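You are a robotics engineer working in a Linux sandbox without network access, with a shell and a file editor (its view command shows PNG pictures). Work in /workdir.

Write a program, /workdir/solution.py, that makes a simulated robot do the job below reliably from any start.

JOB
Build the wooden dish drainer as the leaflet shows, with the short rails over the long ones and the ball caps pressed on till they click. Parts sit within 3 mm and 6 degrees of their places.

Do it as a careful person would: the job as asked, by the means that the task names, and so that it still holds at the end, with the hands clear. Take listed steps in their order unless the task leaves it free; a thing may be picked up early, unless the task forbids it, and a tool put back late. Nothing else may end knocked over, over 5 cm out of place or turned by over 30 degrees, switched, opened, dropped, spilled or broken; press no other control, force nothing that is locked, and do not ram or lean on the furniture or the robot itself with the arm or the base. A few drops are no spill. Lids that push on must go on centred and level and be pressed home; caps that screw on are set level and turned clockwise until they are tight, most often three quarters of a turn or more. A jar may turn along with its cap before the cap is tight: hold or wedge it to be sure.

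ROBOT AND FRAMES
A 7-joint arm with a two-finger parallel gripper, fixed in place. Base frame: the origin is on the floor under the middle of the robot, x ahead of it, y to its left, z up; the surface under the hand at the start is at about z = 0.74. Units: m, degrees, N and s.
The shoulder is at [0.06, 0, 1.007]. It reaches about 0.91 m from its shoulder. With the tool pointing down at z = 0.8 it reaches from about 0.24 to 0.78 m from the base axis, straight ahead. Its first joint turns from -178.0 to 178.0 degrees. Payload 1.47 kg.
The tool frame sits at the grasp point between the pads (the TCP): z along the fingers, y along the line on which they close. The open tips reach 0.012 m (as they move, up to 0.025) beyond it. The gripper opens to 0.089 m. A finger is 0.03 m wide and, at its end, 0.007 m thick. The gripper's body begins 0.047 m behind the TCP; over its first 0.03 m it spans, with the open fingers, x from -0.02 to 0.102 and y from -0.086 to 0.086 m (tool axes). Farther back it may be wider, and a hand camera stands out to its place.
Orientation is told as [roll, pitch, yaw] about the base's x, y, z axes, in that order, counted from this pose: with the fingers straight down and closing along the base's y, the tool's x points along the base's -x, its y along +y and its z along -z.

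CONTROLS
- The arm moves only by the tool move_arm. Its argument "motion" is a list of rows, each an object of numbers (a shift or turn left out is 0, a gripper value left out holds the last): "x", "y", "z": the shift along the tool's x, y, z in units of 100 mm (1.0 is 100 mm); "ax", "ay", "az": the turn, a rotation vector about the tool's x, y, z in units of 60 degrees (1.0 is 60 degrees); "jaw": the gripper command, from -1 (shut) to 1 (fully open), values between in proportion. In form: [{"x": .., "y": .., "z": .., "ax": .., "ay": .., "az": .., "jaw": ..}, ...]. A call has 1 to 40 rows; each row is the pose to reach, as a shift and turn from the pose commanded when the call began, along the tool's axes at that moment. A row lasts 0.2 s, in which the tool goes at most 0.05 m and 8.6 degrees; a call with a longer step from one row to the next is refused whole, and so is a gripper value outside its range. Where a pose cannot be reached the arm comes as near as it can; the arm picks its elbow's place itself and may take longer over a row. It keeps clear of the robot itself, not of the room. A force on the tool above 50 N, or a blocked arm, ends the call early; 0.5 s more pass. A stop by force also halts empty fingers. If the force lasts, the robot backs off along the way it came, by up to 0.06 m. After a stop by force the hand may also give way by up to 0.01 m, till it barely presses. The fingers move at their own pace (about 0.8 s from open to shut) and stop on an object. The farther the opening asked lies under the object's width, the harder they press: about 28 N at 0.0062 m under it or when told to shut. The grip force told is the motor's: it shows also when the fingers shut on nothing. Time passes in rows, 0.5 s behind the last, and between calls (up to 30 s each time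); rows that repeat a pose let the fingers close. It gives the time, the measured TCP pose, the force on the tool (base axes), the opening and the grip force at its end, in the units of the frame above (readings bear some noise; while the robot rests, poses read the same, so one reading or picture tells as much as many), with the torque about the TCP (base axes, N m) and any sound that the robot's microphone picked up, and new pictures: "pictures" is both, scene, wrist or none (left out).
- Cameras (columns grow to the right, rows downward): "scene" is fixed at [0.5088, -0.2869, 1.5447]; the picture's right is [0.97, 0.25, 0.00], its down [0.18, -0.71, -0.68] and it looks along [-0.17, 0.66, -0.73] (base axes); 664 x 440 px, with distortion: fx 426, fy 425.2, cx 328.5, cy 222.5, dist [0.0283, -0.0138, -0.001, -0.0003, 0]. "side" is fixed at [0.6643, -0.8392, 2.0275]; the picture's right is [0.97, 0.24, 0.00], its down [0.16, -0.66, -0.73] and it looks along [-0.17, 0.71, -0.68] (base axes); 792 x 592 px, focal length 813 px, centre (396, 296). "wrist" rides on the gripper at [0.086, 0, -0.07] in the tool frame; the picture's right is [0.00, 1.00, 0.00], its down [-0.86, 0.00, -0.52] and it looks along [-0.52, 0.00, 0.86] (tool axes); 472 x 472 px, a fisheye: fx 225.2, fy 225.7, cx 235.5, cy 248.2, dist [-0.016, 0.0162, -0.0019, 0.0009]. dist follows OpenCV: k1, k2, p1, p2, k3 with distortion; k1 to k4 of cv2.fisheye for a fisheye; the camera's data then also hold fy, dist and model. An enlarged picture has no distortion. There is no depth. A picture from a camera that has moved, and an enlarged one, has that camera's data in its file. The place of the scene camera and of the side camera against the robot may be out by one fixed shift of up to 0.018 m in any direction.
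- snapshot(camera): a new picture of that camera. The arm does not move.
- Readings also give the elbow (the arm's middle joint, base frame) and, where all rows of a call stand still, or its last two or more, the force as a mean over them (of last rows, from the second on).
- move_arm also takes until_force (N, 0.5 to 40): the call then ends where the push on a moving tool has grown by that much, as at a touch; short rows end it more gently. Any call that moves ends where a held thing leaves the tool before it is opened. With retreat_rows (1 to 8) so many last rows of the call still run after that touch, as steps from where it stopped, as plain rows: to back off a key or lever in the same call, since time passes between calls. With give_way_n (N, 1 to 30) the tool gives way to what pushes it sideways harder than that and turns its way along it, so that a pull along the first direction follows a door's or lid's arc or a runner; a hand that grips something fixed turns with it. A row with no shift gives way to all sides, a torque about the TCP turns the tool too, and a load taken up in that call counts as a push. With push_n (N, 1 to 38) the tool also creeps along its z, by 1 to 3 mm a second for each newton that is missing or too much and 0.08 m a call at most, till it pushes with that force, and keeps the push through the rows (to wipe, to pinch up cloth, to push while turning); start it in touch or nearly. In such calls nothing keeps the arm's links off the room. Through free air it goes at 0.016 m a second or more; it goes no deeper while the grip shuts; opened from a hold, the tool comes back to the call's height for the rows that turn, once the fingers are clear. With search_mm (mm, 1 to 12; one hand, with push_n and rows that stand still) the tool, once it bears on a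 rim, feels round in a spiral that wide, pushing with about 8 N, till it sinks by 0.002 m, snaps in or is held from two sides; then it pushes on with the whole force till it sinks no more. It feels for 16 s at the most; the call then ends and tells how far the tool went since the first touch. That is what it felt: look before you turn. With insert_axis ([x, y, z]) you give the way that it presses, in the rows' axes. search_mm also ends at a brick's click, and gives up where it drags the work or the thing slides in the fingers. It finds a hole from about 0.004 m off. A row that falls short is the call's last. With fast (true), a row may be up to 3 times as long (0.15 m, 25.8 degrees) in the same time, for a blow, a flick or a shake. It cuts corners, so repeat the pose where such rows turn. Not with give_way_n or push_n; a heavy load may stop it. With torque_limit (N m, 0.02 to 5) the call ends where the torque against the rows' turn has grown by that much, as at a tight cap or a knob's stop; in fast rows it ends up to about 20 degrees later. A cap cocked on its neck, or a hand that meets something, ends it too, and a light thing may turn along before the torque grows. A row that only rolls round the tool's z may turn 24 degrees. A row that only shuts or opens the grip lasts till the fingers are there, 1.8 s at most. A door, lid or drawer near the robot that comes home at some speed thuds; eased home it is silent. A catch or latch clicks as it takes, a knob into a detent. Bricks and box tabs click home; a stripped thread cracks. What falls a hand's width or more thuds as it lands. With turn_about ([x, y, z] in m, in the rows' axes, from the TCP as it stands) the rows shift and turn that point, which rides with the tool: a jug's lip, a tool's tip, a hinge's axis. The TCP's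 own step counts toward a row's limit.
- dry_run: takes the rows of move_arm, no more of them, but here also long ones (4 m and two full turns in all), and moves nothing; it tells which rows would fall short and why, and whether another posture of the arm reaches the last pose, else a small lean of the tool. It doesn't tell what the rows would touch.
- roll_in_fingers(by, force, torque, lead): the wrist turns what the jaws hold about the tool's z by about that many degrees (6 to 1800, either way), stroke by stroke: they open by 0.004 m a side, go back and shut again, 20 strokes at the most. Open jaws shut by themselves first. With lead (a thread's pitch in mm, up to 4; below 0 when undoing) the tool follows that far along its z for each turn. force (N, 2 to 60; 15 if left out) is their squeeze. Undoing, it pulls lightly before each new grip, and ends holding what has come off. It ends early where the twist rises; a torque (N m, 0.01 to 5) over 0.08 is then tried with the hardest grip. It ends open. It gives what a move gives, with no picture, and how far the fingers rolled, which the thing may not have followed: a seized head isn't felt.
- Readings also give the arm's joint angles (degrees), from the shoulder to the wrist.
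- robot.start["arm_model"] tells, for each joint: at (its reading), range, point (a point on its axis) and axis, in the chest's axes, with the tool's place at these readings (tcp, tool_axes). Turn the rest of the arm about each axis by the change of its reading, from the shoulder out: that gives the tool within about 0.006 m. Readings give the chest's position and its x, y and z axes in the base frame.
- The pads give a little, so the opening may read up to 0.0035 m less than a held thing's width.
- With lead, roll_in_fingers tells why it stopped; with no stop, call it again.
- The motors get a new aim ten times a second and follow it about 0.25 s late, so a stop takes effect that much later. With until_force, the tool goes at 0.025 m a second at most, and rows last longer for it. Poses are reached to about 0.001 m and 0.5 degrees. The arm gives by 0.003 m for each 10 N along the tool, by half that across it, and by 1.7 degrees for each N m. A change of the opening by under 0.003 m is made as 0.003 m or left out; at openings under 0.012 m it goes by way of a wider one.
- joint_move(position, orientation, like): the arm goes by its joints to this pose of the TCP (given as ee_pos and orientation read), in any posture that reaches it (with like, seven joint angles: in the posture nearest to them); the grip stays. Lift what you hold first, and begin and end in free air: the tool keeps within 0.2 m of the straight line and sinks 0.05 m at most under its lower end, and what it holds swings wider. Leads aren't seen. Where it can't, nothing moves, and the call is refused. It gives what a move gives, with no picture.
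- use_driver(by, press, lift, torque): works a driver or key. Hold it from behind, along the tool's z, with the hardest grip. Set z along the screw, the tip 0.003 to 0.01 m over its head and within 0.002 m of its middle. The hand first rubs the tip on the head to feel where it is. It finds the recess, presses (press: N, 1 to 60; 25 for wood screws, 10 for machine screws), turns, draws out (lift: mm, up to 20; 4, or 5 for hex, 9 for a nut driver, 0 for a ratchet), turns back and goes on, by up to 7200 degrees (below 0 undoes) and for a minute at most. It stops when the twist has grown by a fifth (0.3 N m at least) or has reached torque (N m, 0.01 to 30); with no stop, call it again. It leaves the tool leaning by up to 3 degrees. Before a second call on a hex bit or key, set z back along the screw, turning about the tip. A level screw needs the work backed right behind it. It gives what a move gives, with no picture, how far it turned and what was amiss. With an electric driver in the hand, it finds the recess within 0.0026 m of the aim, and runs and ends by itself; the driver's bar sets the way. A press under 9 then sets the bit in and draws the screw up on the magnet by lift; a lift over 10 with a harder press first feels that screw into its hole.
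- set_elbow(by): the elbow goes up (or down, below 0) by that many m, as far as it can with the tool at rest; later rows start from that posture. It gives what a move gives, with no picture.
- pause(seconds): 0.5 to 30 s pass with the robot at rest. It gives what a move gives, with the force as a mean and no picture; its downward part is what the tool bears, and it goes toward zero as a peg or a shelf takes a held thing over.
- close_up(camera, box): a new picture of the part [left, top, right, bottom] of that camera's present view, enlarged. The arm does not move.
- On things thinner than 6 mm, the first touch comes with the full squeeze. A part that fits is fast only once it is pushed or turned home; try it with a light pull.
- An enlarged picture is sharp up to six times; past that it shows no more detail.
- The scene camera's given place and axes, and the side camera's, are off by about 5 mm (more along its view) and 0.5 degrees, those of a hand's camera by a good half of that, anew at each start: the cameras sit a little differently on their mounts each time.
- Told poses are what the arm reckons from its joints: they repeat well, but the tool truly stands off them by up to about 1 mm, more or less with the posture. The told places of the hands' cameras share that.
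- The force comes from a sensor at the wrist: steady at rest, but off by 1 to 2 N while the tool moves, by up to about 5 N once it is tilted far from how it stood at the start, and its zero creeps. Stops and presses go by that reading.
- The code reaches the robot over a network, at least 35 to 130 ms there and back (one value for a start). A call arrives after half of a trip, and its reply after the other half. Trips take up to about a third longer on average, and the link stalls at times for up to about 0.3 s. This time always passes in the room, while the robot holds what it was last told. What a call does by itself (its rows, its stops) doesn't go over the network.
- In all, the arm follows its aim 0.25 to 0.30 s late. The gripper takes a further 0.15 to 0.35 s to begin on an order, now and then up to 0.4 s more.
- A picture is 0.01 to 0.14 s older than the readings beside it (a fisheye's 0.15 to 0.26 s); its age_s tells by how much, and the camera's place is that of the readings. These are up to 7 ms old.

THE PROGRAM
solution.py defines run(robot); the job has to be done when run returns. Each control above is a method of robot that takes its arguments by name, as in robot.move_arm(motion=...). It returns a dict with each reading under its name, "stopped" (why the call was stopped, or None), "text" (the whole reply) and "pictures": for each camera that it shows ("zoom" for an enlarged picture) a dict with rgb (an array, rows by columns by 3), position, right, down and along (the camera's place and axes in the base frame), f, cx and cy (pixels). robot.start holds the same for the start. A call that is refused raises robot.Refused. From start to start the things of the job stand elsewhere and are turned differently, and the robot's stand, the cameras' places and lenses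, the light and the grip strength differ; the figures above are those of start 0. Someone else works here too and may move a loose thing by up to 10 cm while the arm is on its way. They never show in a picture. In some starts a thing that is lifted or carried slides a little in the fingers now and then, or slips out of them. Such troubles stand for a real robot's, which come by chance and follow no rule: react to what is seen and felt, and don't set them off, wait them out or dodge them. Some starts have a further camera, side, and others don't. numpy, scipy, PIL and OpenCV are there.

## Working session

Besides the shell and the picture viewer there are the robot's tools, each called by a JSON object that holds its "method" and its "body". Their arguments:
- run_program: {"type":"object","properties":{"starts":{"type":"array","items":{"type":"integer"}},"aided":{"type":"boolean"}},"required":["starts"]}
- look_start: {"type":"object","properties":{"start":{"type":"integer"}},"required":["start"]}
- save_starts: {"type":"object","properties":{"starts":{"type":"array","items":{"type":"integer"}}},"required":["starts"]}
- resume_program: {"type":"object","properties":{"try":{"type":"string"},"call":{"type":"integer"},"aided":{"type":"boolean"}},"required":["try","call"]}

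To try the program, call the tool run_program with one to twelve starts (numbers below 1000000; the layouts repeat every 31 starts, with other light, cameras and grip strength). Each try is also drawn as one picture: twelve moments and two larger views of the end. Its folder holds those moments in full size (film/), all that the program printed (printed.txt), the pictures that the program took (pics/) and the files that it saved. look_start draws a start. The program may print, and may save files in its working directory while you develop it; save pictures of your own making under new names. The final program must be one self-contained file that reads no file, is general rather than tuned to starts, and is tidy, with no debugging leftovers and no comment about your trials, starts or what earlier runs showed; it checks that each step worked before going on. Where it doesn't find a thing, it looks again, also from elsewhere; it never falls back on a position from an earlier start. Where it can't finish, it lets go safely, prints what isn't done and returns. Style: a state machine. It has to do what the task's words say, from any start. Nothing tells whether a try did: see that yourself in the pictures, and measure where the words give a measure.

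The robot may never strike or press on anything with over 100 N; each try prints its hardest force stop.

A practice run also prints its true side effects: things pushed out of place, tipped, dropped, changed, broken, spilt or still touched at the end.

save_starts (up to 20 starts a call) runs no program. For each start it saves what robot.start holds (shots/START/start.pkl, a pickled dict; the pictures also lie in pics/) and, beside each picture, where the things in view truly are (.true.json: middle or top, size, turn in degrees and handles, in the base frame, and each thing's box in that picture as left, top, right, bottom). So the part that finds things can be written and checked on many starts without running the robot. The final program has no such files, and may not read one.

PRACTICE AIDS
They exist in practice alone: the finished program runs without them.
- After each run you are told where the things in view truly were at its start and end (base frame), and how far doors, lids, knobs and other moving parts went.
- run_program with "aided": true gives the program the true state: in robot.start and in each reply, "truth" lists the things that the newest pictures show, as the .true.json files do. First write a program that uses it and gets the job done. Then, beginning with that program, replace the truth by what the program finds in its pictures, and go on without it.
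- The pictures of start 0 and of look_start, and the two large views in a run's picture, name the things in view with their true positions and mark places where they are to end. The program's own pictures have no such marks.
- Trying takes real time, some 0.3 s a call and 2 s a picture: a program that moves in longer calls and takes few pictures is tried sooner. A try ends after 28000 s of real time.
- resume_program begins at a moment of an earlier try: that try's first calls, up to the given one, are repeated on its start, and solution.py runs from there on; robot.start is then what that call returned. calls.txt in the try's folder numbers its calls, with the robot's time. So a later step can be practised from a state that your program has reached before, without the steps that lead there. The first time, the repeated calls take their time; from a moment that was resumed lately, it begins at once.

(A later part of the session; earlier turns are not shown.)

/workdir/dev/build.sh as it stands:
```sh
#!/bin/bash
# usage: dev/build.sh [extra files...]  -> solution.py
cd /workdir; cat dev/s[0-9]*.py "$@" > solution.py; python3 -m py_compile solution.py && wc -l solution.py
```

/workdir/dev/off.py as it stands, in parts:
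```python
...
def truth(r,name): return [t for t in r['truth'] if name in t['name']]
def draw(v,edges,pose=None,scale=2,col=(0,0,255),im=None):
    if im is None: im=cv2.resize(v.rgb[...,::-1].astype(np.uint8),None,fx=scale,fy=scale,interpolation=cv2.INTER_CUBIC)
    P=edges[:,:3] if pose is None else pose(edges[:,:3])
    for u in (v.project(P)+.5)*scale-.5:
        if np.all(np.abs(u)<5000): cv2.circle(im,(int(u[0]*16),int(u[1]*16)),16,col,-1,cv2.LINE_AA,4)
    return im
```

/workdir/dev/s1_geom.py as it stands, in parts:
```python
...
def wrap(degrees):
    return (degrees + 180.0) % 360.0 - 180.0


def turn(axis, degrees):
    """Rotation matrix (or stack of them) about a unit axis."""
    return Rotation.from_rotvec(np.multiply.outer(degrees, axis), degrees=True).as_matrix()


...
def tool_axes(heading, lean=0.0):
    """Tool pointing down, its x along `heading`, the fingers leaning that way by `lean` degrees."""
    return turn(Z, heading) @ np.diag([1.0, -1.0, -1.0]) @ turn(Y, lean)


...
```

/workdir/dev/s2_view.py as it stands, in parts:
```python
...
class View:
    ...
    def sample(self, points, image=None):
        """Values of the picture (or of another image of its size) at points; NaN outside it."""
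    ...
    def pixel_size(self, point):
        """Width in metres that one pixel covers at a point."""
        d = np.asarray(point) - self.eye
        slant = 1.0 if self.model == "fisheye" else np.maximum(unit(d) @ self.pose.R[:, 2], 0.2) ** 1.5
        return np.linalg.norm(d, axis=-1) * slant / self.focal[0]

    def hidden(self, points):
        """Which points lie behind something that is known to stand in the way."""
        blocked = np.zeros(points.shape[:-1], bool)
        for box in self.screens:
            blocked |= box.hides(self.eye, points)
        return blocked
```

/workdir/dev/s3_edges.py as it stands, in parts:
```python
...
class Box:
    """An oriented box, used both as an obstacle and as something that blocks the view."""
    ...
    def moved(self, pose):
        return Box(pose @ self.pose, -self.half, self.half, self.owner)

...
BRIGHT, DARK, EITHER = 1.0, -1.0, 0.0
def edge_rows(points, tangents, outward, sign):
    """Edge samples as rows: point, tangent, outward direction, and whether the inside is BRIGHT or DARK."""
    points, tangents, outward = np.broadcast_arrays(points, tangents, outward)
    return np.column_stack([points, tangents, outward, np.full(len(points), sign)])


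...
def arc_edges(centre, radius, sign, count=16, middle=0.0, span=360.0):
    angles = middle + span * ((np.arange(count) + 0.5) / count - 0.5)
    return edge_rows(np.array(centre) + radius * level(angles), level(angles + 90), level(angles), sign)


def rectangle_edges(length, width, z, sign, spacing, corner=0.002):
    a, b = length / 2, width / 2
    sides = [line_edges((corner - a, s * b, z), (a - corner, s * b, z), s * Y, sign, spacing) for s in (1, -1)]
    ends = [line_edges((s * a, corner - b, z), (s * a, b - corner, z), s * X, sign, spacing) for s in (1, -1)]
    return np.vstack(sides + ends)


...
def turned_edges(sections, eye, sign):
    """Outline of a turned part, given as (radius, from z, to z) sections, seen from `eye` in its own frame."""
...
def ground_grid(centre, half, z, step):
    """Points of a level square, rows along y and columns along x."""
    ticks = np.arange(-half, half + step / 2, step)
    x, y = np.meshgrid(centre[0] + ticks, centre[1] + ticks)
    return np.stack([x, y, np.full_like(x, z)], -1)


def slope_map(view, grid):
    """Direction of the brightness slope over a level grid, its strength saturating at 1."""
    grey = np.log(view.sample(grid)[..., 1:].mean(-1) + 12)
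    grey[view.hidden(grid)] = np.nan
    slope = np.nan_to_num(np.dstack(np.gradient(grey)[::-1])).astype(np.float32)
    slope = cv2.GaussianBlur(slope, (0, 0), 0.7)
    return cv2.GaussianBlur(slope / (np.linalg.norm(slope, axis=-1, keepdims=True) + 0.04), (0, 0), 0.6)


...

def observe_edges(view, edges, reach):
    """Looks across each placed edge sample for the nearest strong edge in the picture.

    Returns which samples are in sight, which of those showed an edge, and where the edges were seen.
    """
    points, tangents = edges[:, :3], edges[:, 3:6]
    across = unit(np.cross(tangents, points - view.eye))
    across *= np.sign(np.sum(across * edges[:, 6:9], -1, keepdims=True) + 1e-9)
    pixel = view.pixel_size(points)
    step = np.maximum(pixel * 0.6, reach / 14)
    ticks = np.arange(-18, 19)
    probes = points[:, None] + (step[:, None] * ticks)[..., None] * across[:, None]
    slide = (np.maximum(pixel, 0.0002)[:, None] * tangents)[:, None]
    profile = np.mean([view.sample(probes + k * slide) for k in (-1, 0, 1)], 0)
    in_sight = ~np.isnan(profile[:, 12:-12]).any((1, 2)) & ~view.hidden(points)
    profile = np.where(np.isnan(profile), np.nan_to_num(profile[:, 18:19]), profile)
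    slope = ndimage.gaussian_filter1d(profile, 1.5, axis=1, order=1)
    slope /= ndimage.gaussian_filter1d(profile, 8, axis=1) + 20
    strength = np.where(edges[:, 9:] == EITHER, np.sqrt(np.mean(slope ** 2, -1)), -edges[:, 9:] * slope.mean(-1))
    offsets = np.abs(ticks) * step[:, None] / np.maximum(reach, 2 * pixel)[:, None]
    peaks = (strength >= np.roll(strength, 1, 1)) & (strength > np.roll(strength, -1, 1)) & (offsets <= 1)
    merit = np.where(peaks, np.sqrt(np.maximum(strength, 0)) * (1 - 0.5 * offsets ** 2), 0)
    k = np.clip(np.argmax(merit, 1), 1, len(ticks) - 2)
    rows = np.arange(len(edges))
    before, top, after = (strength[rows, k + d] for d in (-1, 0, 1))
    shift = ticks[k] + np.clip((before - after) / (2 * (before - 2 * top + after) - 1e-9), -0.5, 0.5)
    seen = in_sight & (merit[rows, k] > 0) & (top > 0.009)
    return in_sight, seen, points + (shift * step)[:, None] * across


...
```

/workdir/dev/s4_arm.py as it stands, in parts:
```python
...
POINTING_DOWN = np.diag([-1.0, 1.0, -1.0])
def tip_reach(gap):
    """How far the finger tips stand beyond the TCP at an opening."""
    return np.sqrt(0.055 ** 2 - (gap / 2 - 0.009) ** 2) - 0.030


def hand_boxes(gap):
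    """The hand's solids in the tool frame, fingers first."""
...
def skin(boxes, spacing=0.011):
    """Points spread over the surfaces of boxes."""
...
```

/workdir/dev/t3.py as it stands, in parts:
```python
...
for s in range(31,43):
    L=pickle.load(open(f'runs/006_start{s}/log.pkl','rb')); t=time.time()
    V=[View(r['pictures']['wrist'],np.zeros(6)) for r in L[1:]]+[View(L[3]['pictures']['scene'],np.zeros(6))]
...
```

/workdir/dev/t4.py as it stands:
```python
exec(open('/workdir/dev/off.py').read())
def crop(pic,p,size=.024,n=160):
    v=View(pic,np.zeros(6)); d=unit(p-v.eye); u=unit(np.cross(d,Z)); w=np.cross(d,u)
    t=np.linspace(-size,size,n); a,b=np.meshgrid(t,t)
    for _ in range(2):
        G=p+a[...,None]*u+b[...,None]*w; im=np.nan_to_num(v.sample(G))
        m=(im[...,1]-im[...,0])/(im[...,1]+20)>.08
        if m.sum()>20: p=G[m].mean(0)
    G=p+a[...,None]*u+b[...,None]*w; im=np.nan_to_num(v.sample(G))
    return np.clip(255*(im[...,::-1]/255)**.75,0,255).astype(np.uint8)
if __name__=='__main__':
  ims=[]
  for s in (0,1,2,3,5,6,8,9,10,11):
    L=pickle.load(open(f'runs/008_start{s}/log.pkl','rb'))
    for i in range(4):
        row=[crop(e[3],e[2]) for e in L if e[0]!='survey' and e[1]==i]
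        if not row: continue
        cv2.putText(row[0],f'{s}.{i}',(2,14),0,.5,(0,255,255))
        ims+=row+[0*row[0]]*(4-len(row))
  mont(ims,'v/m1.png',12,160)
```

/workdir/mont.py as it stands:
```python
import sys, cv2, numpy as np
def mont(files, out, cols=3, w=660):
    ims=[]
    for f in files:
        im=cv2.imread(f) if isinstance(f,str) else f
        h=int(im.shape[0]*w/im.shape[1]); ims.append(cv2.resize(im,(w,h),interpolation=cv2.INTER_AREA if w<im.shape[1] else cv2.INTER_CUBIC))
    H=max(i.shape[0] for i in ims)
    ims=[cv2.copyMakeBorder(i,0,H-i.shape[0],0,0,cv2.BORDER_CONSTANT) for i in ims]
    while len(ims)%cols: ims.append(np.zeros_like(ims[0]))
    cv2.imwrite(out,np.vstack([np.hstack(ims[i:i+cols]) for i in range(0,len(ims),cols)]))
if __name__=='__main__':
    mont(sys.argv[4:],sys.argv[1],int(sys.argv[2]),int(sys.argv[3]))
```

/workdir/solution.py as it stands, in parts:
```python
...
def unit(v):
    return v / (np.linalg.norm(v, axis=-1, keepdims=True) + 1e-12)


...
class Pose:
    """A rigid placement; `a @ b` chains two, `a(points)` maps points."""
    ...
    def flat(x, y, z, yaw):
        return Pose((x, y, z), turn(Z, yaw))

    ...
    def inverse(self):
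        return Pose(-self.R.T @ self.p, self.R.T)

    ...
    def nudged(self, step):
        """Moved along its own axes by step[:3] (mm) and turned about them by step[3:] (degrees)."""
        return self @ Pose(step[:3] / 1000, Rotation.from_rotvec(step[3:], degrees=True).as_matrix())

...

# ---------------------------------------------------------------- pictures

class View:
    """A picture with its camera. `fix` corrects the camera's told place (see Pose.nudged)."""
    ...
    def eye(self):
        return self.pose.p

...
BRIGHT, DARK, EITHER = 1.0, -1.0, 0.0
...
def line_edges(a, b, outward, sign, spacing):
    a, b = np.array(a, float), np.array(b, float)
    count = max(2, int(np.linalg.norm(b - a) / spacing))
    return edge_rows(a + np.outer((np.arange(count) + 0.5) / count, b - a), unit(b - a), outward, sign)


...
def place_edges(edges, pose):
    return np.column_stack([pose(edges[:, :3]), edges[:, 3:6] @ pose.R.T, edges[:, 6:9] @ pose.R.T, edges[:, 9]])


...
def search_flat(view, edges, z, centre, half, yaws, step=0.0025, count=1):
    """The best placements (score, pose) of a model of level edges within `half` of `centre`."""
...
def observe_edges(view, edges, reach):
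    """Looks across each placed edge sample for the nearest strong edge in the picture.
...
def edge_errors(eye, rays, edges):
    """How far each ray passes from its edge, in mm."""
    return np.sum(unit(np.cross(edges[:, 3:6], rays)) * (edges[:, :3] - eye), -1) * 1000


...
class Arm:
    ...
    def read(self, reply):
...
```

View /workdir/v/m1.png

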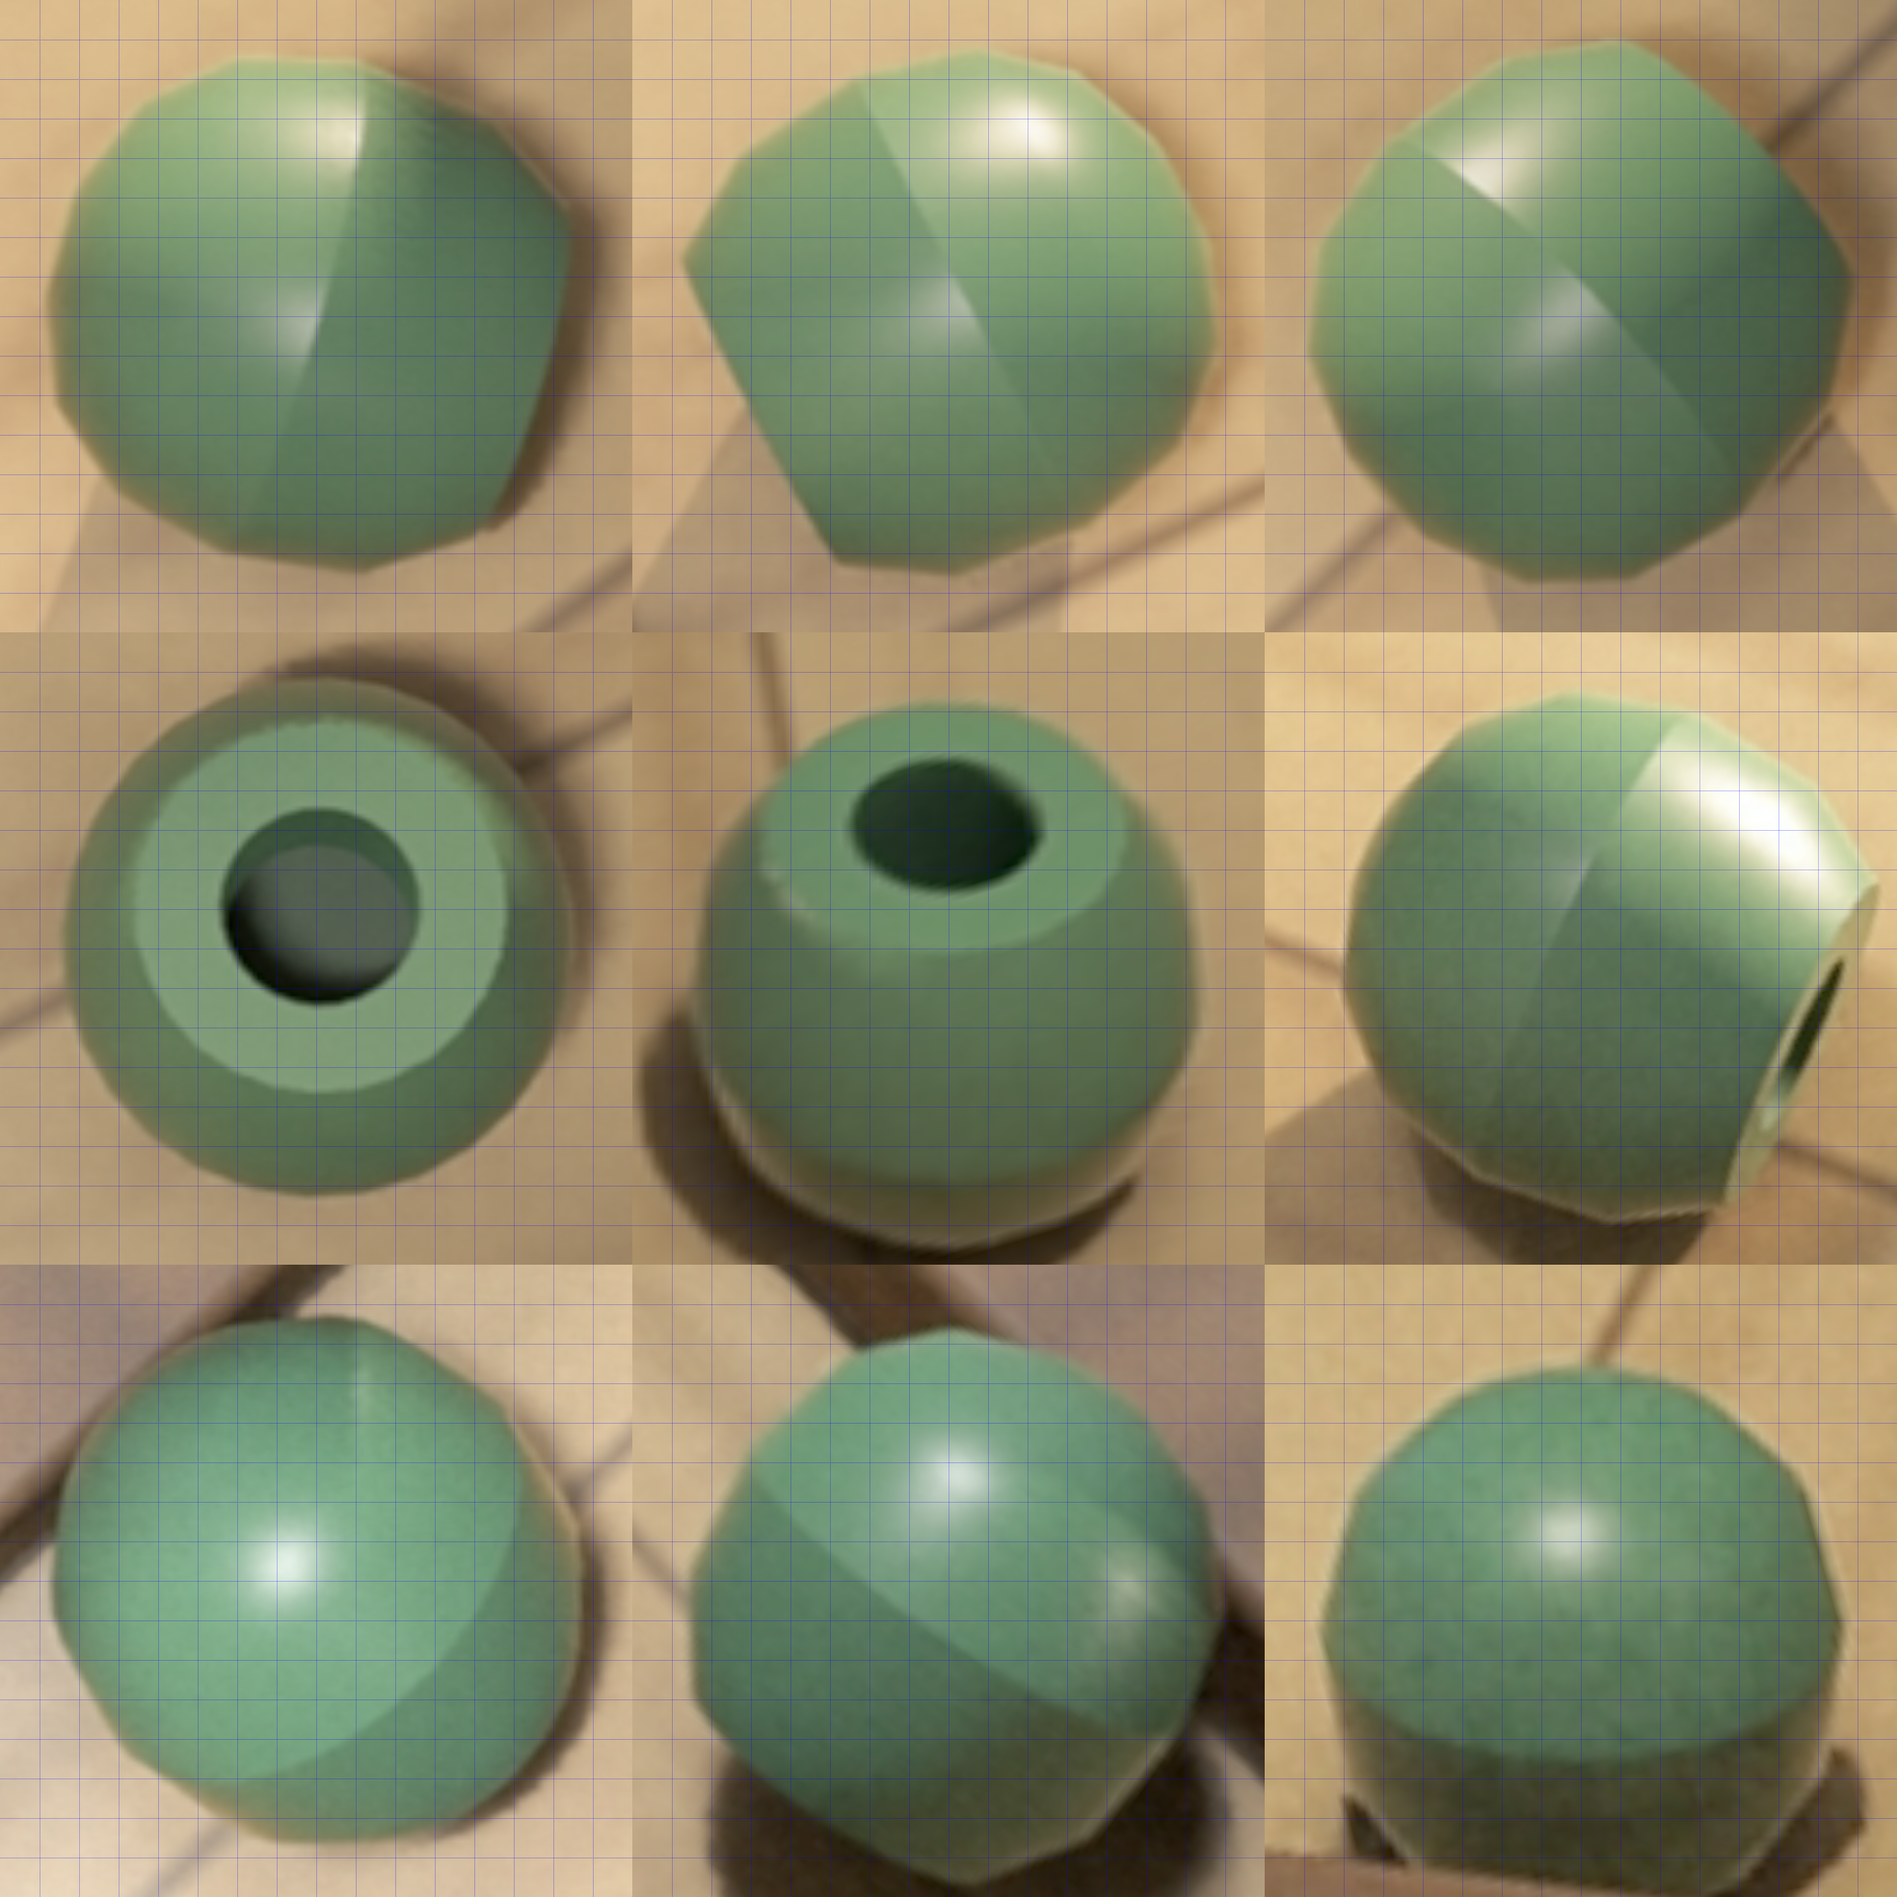

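```bash
cd /workdir
cat > dev/t6.py <<'EOF'
exec(open('/workdir/dev/off.py').read())
def leaf(w,h,tilt,z0=0.):
    top=np.array([0,h*np.sin(np.radians(tilt)),h*np.cos(np.radians(tilt))]); up=unit(top); o=z0*Z
    return np.vstack([line_edges(o-w/2*X,o+w/2*X,-up,BRIGHT,.012),line_edges(o+top-w/2*X,o+top+w/2*X,up,BRIGHT,.012)]+[line_edges(o+s*w/2*X,o+s*w/2*X+top,s*X,BRIGHT,.03) for s in (1,-1)])
ims=[]
for s in range(31,43):
    L=pickle.load(open(f'runs/006_start{s}/log.pkl','rb'))
    V=[View(r['pictures']['wrist'],np.zeros(6)) for r in L[1:]]+[View(L[1]['pictures']['scene'],np.zeros(6))]
    b=truth(L[0],'board')[0]; B=Pose.flat(*b['centre'][:2],.74,b['yaw'])
    E=leaf(.42,.30,35); E2=E.copy(); E2[:,6:9]=unit(E2[:,6:9]*[1,1,0])
    f=search_flat(V[3],E2,.74,B((0,.22,0)),.2,np.arange(-30,31,3)+b['yaw'],.005,2)
    P=f[0][1]; x=np.array([.42,.30,35,0])
    for reach in (.02,.01,.006):
        E=leaf(*x); S=[]
        for v in V:
            _,seen,pts=observe_edges(v,place_edges(E,P),reach); S.append((v,seen,unit(pts-v.eye)))
        n=len(E)
        def mk(y):
            w,h,t=y[3:6]; top=np.array([0,h*np.sin(np.radians(t)),h*np.cos(np.radians(t))]); e=E.copy()
            u=e[:,0]/x[0]; vv=e[:,2]/(x[1]*np.cos(np.radians(x[2])))
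            e[:,:3]=u[:,None]*w*X+vv[:,None]*top; e[np.abs(e[:,3])<.5,3:6]=unit(top); return place_edges(e,P.nudged(np.array([y[0],y[1],0,0,0,y[2]])))
        r=least_squares(lambda y:np.concatenate([edge_errors(v.eye,rays,mk(y))[seen] for v,seen,rays in S]),np.r_[0,0,0,x[:3]],loss='cauchy',f_scale=2,x_scale=[1,1,1,.001,.001,1])
        P=P.nudged(np.array([r.x[0],r.x[1],0,0,0,r.x[2]])); x[:3]=r.x[3:]
    print(s,round(f[0][0],2),round(f[1][0],2),x.round(3),(B.inverse()@P).p.round(3),round((B.inverse()@P).yaw),'cam',V[3].eye.round(2))
    ims.append(draw(V[3],leaf(*x),P,1))
mont(ims,'v/m1.png',4,500)
EOF
python3 dev/t6.py
```

```text
31 0.43 0.34 [ 0.431  0.3   29.094  0.   ] [0.07  0.176 0.   ] -4 cam [-0.34  0.39  1.64]
32 0.41 0.36 [ 0.423  0.312 26.48   0.   ] [0.002 0.272 0.   ] 6 cam [ 0.2  -0.63  1.57]
33 0.32 0.31 [ 0.413  0.305 34.381  0.   ] [-0.092  0.244  0.   ] 4 cam [ 0.17 -0.67  1.46]
34 0.38 0.34 [ 0.411  0.293 29.76   0.   ] [-0.02  0.28  0.  ] -16 cam [ 0.51 -0.39  1.4 ]
35 0.41 0.37 [ 0.418  0.308 29.932  0.   ] [-0.016  0.219  0.   ] -5 cam [0.12 0.57 1.7 ]
36 0.4 0.38 [ 0.429  0.304 29.862  0.   ] [-0.     0.209  0.   ] 5 cam [ 0.61 -0.42  1.41]
37 0.38 0.34 [ 0.411  0.319 29.083  0.   ] [0.01  0.203 0.   ] 4 cam [ 0.81 -0.19  1.59]
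38 0.37 0.33 [ 0.424  0.31  28.744  0.   ] [0.046 0.211 0.   ] 16 cam [-0.31  0.58  1.36]
39 0.49 0.43 [ 0.422  0.317 29.629  0.   ] [0.031 0.162 0.   ] -8 cam [ 0.6  -0.18  1.57]
40 0.32 0.28 [ 0.438  0.295 29.686  0.   ] [-0.167  0.341  0.   ] 6 cam [ 0.73 -0.15  1.52]
41 0.32 0.32 [ 0.398  0.301 35.586  0.   ] [0.179 0.236 0.   ] 8 cam [ 0.07 -0.57  1.43]
42 0.29 0.29 [ 0.434  0.295 27.987  0.   ] [-0.016  0.272  0.   ] -6 cam [-0.04 -0.64  1.48]
```

View /workdir/v/m1.png

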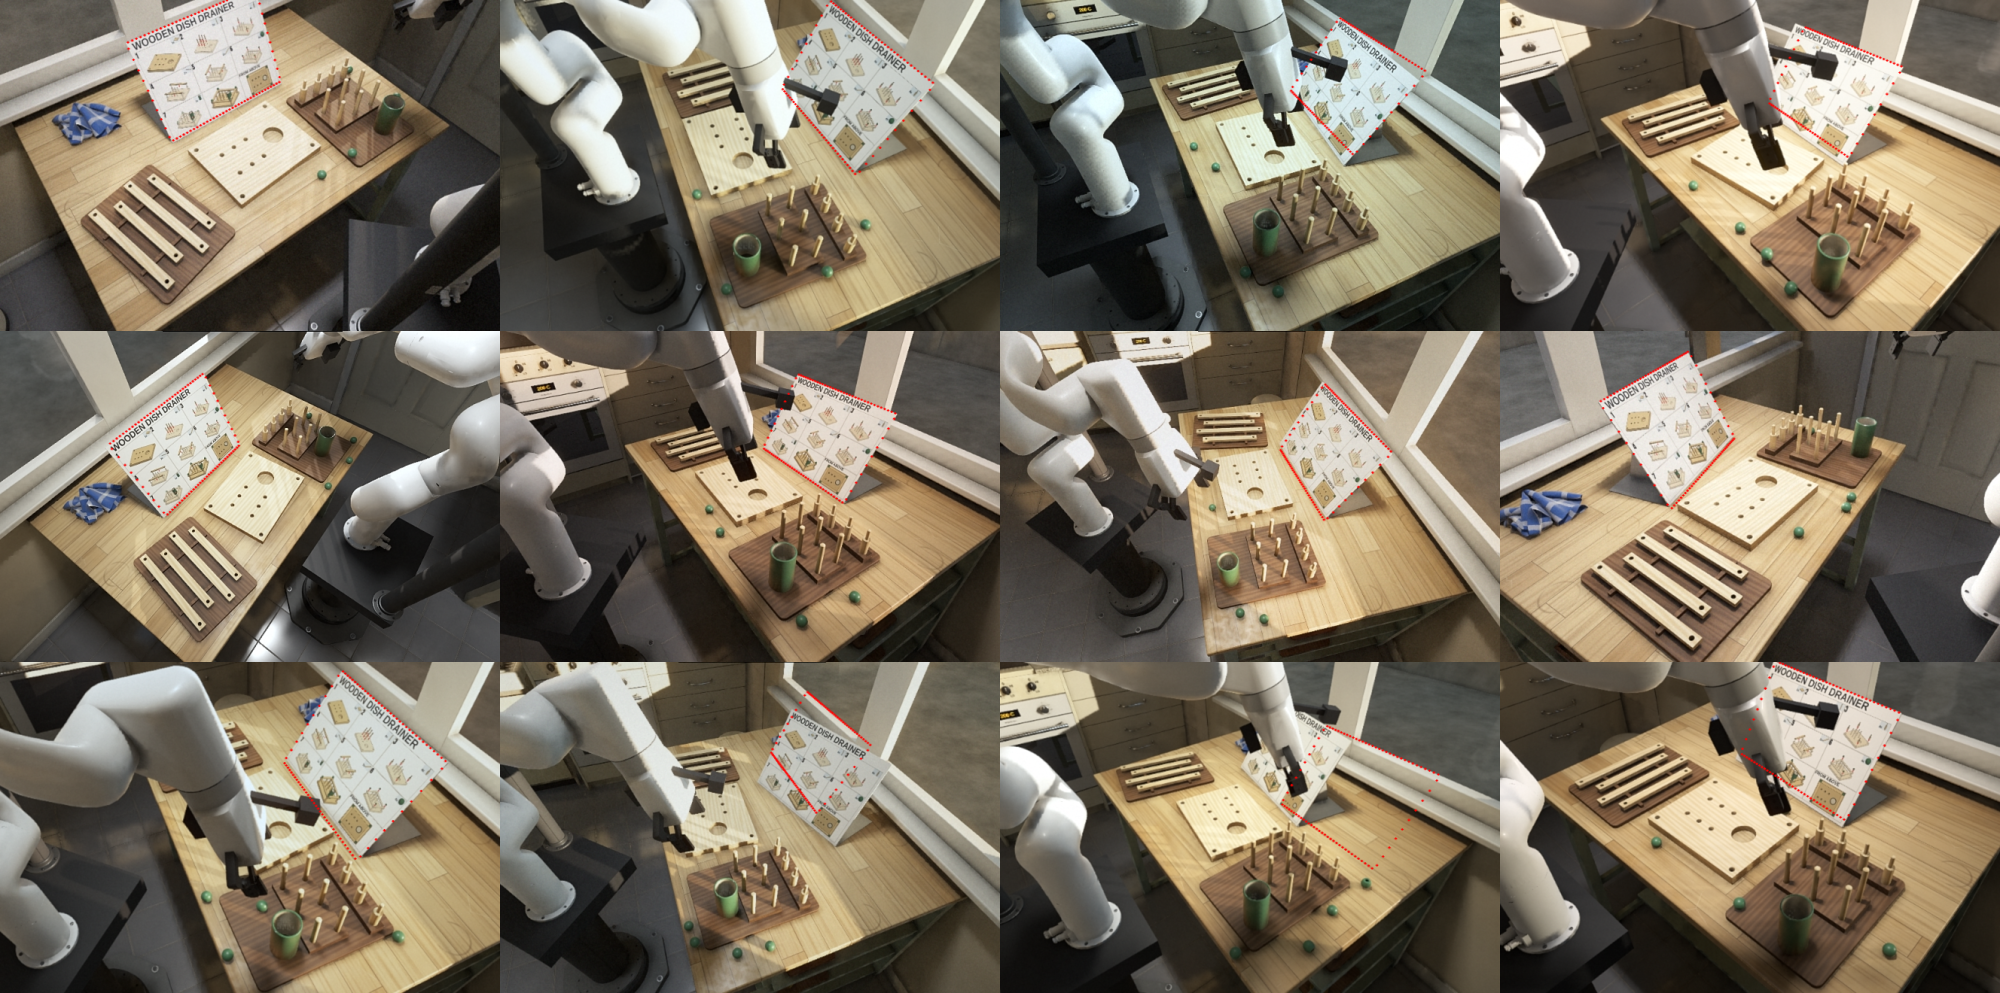

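```bash
cd /workdir && python3 - <<'EOF'
import re
s=open('dev/s3_edges.py').read()
old=s[s.index('def slope_map'):s.index('def observe_edges')]
new='''def slope_map(views, grid, tint):
    """Direction of the brightness slope over a level grid, its strength saturating at 1 in each view."""
    total, weight = 0, 0
    for view in views:
        grey = np.log(view.sample(grid) @ tint + 12)
        grey[view.hidden(grid)] = np.nan
        slope = np.nan_to_num(np.dstack(np.gradient(grey)[::-1])).astype(np.float32)
        slope = cv2.GaussianBlur(slope, (0, 0), 0.7)
        trust = (np.isfinite(grey) / view.pixel_size(grid) ** 2)[..., None]
        total = total + trust * slope / (np.linalg.norm(slope, axis=-1, keepdims=True) + 0.04)
        weight = weight + trust
    return cv2.GaussianBlur((total / (weight + 1e-9)).astype(np.float32), (0, 0), 0.6)


def search_flat(views, edges, z, centre, half, yaws, step=0.0025, count=1, tint=(0, 0.5, 0.5)):
    """The best placements (score, pose) of a model of level edges within `half` of `centre`."""
    size = int(np.linalg.norm(edges[:, :2], axis=1).max() / step) + 2
    scores = 0
    for height in np.unique(edges[:, 2]):
        grid = ground_grid(centre, half + size * step, z + height, step)
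        slope, layer = slope_map(views, grid, np.array(tint, np.float32)), []
        for yaw in yaws:
            turned = place_edges(edges[edges[:, 2] == height], Pose(R=turn(Z, yaw)))
            cells = np.round(turned[:, :2] / step).astype(int) + size
            pattern = np.zeros((2 * size + 1, 2 * size + 1, 2), np.float32)
            np.add.at(pattern, (cells[:, 1], cells[:, 0]), -turned[:, 9:] * turned[:, 6:8] / len(edges))
            layer.append(cv2.matchTemplate(slope, pattern, cv2.TM_CCORR))
        scores = scores + np.array(layer)
    best, which = np.max(scores, 0), np.argmax(scores, 0)
    found = []
    for _ in range(count):
        row, col = np.unravel_index(np.argmax(best), best.shape)
        x, y, _ = grid[row + size, col + size]
        found.append((float(best[row, col]), Pose.flat(x, y, z, yaws[which[row, col]])))
        cv2.circle(best, (int(col), int(row)), int(0.02 / step), -1.0, -1)
    return found


'''
open('dev/s3_edges.py','w').write(s.replace(old,new))
EOF
cat > dev/s5_things.py <<'EOF'


# ---------------------------------------------------------------- the kit (metres)

TABLE = 0.74
BOARD_TOP, TRAY_TOP, BLOCK_TOP = TABLE + 0.024, TABLE + 0.012, TABLE + 0.028
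HERE = Pose()

PEG_HOLES = [(x, y) for y in (0.04, -0.04) for x in (-0.088, -0.044, 0.0)]
CORNER_HOLES = [(x, y) for y in (0.102, -0.102) for x in (-0.132, 0.132)]
RECESS = (0.072, 0.0)
TRAY_PEGS = [(x, y) for y in (-0.018, 0.042) for x in (-0.07, 0.0, 0.07)]
TRAY_POSTS = [(x, 0.122) for x in (-0.087, -0.029, 0.029, 0.087)]

BOARD_EDGES = np.vstack([rectangle_edges(0.3, 0.24, 0, BRIGHT, 0.01), arc_edges((*RECESS, 0), 0.0303, DARK, 32)]
                        + [arc_edges((x, y, 0), 0.0072, DARK, 16) for x, y in PEG_HOLES + CORNER_HOLES])
TRAY_EDGES = rectangle_edges(0.236, 0.324, 0, DARK, 0.01, corner=0.016)
FULL_TRAY_EDGES = np.vstack([TRAY_EDGES] + [arc_edges((x, y, 0.11), 0.006, BRIGHT, 10) for x, y in TRAY_PEGS]
                            + [arc_edges((x, y, 0.063), 0.010, BRIGHT, 10) for x, y in TRAY_POSTS])
LEAFLET_TOP = np.array([0, 0.15, 0.26])
LEAFLET_EDGES = np.vstack([line_edges(-0.21 * X, 0.21 * X, -Y, BRIGHT, 0.012)]
                          + [edge_rows(np.outer(np.repeat([0.1, 0.3, 0.5, 0.7], 3), LEAFLET_TOP) + 0.21 * s * X,
                                       unit(LEAFLET_TOP), s * X, BRIGHT) for s in (1, -1)])


def round_boxes(radius, low, high):
    """Boxes that together fill an upright cylinder."""
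    if radius < 0.008:
        return [Box(HERE, (-radius, -radius, low), (radius, radius, high))]
    return [Box(Pose.flat(0, 0, 0, yaw), (-radius, -0.41 * radius, low), (radius, 0.41 * radius, high))
            for yaw in (0, 45, 90, 135)]


class Grasp:
    """The tool's pose in a part's frame: the point `contact` lies `depth` from the tips and `aside` along the pads."""

    def __init__(self, kind, contact, lean, depth, aside=0.0, cost=0.0):
        self.tool = Pose(contact, tool_axes(0, lean)) @ Pose((-aside, 0, depth - tip_reach(kind.width)))
        self.cost = cost + abs(lean) / 30


class Rod:
    """A turned part; its frame is at its foot, with z along it. Sections are (radius, from z, to z)."""

    spins = [Pose(R=turn(Z, angle)) for angle in range(0, 360, 15)]
    is_round = True

    def __init__(self, name, sections, hold, depth, leans, opening):
        self.name, self.sections, self.height = name, sections, sections[-1][2]
        self.width = 2 * max(radius for radius, _, _ in sections)
        self.opening = self.width + opening
        self.middle = self.height / 2 * Z
        self.boxes = [box for section in sections for box in round_boxes(*section)]
        self.grasps = [Grasp(self, hold * Z, lean, depth) for lean in leans]

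    def edges(self, eye):
        return turned_edges(self.sections, eye, EITHER)


class Rail:
    """A flat bar with a hole at each end; its frame is under its middle, with x along it."""

    spins = [HERE, Pose(R=turn(Z, 180))]
    is_round = False
    width, height, opening = 0.024, 0.010, 0.042

    def __init__(self, name, length):
        self.name, self.length = name, length
        self.middle = self.height / 2 * Z
        self.boxes = [Box(HERE, (-length / 2, -0.012, 0), (length / 2, 0.012, self.height))]
        self.holes = [s * (length / 2 - 0.014) for s in (1, -1)]
        self.top_edges = np.vstack([rectangle_edges(length, self.width, self.height, BRIGHT, 0.005)]
                                   + [arc_edges((x, 0, self.height), 0.005, DARK, 24) for x in self.holes])
        self.grasps = [Grasp(self, (x, 0, 0.005), lean, 0.008, cost=abs(x - 0.03) * 20)
                       for x in (-0.04, 0.0, 0.03, 0.045) for lean in (0, 10, 20, 30, -10)]

    def edges(self, eye):
        return self.top_edges


PEG = Rod("peg", [(0.006, 0, 0.110)], 0.094, 0.014, (0, 10, 20, 30, -10), 0.018)
POST = Rod("post", [(0.006, 0, 0.014), (0.010, 0.014, 0.0615), (0.0045, 0.0615, 0.093)], 0.047, 0.014,
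           (0, 10, 20, 30, 40, -10), 0.018)
POT = Rod("cutlery pot", [(0.0295, 0, 0.110)], 0.094, 0.012, (0, 10, -10), 0.029)
LONG_RAIL, SHORT_RAIL = Rail("long rail", 0.292), Rail("short rail", 0.232)


class Part:
    """One piece of the kit: where it is believed to be, and the seat it has been put in, if any."""

    def __init__(self, kind, pose):
        self.kind, self.pose, self.seat = kind, pose, None

    @property
    def middle(self):
        return self.pose(self.kind.middle)

    def boxes(self):
        return [box.moved(self.pose) for box in self.kind.boxes]


class World:
    """What is known about the things on the table."""

    def __init__(self):
        self.board = self.peg_tray = self.rail_tray = self.leaflet = None
        self.parts = []

    def fixtures(self):
        boxes = []
        if self.board:
            boxes.append(Box(self.board, (-0.15, -0.12, -0.024), (0.15, 0.12, 0)))
        for tray in (self.peg_tray, self.rail_tray):
            if tray:
                boxes.append(Box(tray, (-0.118, -0.162, -0.012), (0.118, 0.162, 0)))
        if self.peg_tray:
            boxes += [Box(self.peg_tray, (-0.088, -0.036, 0), (0.088, 0.060, 0.016)),
                      Box(self.peg_tray, (-0.105, 0.105, 0), (0.105, 0.139, 0.016))]
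        if self.rail_tray:
            boxes += [Box(self.rail_tray, (-0.107, y - 0.005, 0), (0.107, y + 0.005, 0.01)) for y in (0.07, -0.07)]
        if self.leaflet:
            boxes += [Box(self.leaflet, (-0.215, 0.15 * t - 0.004, 0), (0.215, 0.17, 0.26 * t + 0.026))
                      for t in np.arange(0, 1, 0.1)]
        return boxes

    def solids(self, but=None):
        return self.fixtures() + [box for part in self.parts if part is not but for box in part.boxes()]

    def move_board(self, pose):
        """Takes a new board pose; what is built on it goes along."""
        shift = pose @ self.board.inverse()
        for part in self.parts:
            if part.seat:
                part.pose = shift @ part.pose
        self.board = pose


class Relief:
    """A height map of the obstacles, widened by several margins. All approaches are from straight above."""

    CELL, CELLS = 0.002, 1100
    MARGINS = (0.0, 0.002, 0.006, 0.012, 0.024)

    def __init__(self, boxes):
        top = np.full((self.CELLS, self.CELLS), TABLE, np.float32)
        for corners in sorted((skin([box], 9.0) for box in boxes), key=lambda c: c[:, 2].max()):
            cv2.fillConvexPoly(top, cv2.convexHull(self.cells(corners)), float(corners[:, 2].max()))
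        sizes = [2 * round(margin / self.CELL) + 1 for margin in self.MARGINS]
        self.maps = [cv2.dilate(top, cv2.getStructuringElement(cv2.MORPH_ELLIPSE, (n, n))) for n in sizes]

    def cells(self, points):
        return np.clip(np.round(points[..., :2] / self.CELL + self.CELLS / 2), 0, self.CELLS - 1).astype(np.int32)

    def ground(self, points, grade=0):
        cells = self.cells(points)
        return self.maps[grade][cells[..., 1], cells[..., 0]]

    def headroom(self, points, grade=-1):
        return np.min(points[:, 2] - self.ground(points, grade))

    def grade(self, points):
        """Index of the widest margin that the points keep; 0 or less means too close."""
        return sum(self.headroom(points, grade) > 0.0008 for grade in range(len(self.MARGINS))) - 1
EOF
cat > dev/t7.py <<'EOF'
exec(open('/workdir/dev/off.py').read())
import time
def greenness(rgb):
    r,g,b=np.moveaxis(cv2.GaussianBlur(rgb,(0,0),.7),-1,0)
    return (g-np.maximum(r,b))/(g+20)
def tcp(r): return Pose(r['ee_pos'],Rotation.from_euler('xyz',r['orientation'],degrees=True).as_matrix()@POINTING_DOWN)
def err(P,Q): return (np.round((P.p-Q.p)[:2]*1000).astype(int).tolist(),round(wrap(2*(P.yaw-Q.yaw))/2,1))
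RT=np.vstack([TRAY_EDGES]+[place_edges(k.top_edges,Pose.flat(x,0,.01,90))[::2] for k,x in zip((LONG_RAIL,SHORT_RAIL)*2,(-.084,-.028,.028,.084))])
ims=[]
for s in range(31,43):
    L=pickle.load(open(f'runs/006_start{s}/log.pkl','rb')); t0=time.time()
    V=[View(r['pictures']['wrist'],np.zeros(6)) for r in L[1:]]
    for v,r in zip(V,L[1:]): v.screens=[b.moved(tcp(r)) for b in hand_boxes(.089)]
    b=truth(L[0],'board')[0]; B=Pose.flat(*b['centre'][:2],.764,b['yaw'])
    f=search_flat(V,LEAFLET_EDGES,.74,B((0,.22,0)),.25,np.arange(-40,41,3)+b['yaw'],.005,2,(0,0,1))
    T={t['name']+str(np.round(t['centre'],1)):t for r in L for t in r['truth']}
    pg=truth(L[0],'peg'); PT=Pose.flat(*np.mean([t['centre'] for t in pg],0)[:2],.752,pg[0]['yaw'])@Pose((0,-.012,0))
    g=search_flat(V,FULL_TRAY_EDGES,.752,B.p,.5,np.arange(0,360,3),.004,2)
    h=search_flat(V,RT,.752,B.p,.5,np.arange(0,360,3),.004,2)
    rl=truth(L[0],'rail'); R=Pose.flat(*np.mean([t['centre'] for t in rl],0)[:2],.752,rl[0]['yaw']-90)
    print(s,'leaf',round(f[0][0],2),round(f[1][0],2),(B.inverse()@f[0][1]).p[:2].round(3),round((B.inverse()@f[0][1]).yaw),'| peg',round(g[0][0],2),round(g[1][0],2),len(pg),err(g[0][1],PT),'| rail',round(h[0][0],2),round(h[1][0],2),len(rl),err(h[0][1],R),round(time.time()-t0,1))
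    im=draw(V[1],LEAFLET_EDGES,f[0][1],1); draw(V[1],FULL_TRAY_EDGES,g[0][1],1,im=im); draw(V[1],RT,h[0][1],1,im=im); ims.append(im)
mont(ims,'v/m1.png',4,472)
EOF
python3 dev/t7.py
```

```text
31 leaf 0.6 0.43 [0.042 0.177] -4 | peg 0.38 0.25 6 ([3, 4], np.float64(-0.0)) | rail 0.43 0.33 4 ([-1, 6], np.float64(1.0)) 10.7
32 leaf 0.62 0.41 [-0.    0.27] 5 | peg 0.51 0.32 6 ([5, -2], np.float64(-0.0)) | rail 0.6 0.45 4 ([1, 3], np.float64(0.0)) 10.2
33 leaf 0.61 0.37 [-0.054  0.207] -4 | peg 0.43 0.25 6 ([4, 3], np.float64(-0.0)) | rail 0.54 0.43 4 ([0, 4], np.float64(-1.0)) 10.4
34 leaf 0.49 0.45 [0.002 0.209] -16 | peg 0.37 0.29 6 ([3, -4], np.float64(-0.0)) | rail 0.47 0.35 4 ([5, 1], np.float64(0.0)) 10.2
35 leaf 0.59 0.39 [-0.047  0.198] -4 | peg 0.51 0.29 6 ([5, 3], np.float64(-0.0)) | rail 0.61 0.47 4 ([-4, 5], np.float64(-0.0)) 10.2
36 leaf 0.55 0.4 [0.015 0.207] 5 | peg 0.46 0.28 6 ([-5, 4], np.float64(-0.0)) | rail 0.55 0.42 4 ([-3, -1], np.float64(-1.0)) 10.1
37 leaf 0.57 0.4 [0.017 0.202] 5 | peg 0.41 0.27 6 ([-3, 2], np.float64(-0.0)) | rail 0.61 0.45 4 ([-2, -2], np.float64(-0.0)) 10.3
38 leaf 0.61 0.41 [0.043 0.209] 17 | peg 0.48 0.3 6 ([-1, 2], np.float64(-0.0)) | rail 0.57 0.43 4 ([-3, -1], np.float64(1.0)) 10.3
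39 leaf 0.59 0.44 [0.032 0.163] -7 | peg 0.38 0.24 6 ([-5, 2], np.float64(-0.0)) | rail 0.59 0.47 4 ([-1, -6], np.float64(-1.0)) 10.3
40 leaf 0.56 0.41 [0.029 0.287] 23 | peg 0.36 0.26 6 ([-1, 3], np.float64(-0.0)) | rail 0.53 0.42 4 ([-2, 0], np.float64(-0.0)) 9.6
41 leaf 0.6 0.4 [-0.071  0.19 ] -4 | peg 0.5 0.25 6 ([1, -1], np.float64(-0.0)) | rail 0.61 0.46 4 ([-2, -2], np.float64(-1.0)) 8.9
42 leaf 0.47 0.3 [0.02 0.23] -7 | peg 0.37 0.27 6 ([0, -9], np.float64(-0.0)) | rail 0.51 0.43 4 ([8, -4], np.float64(1.0)) 9.2
```

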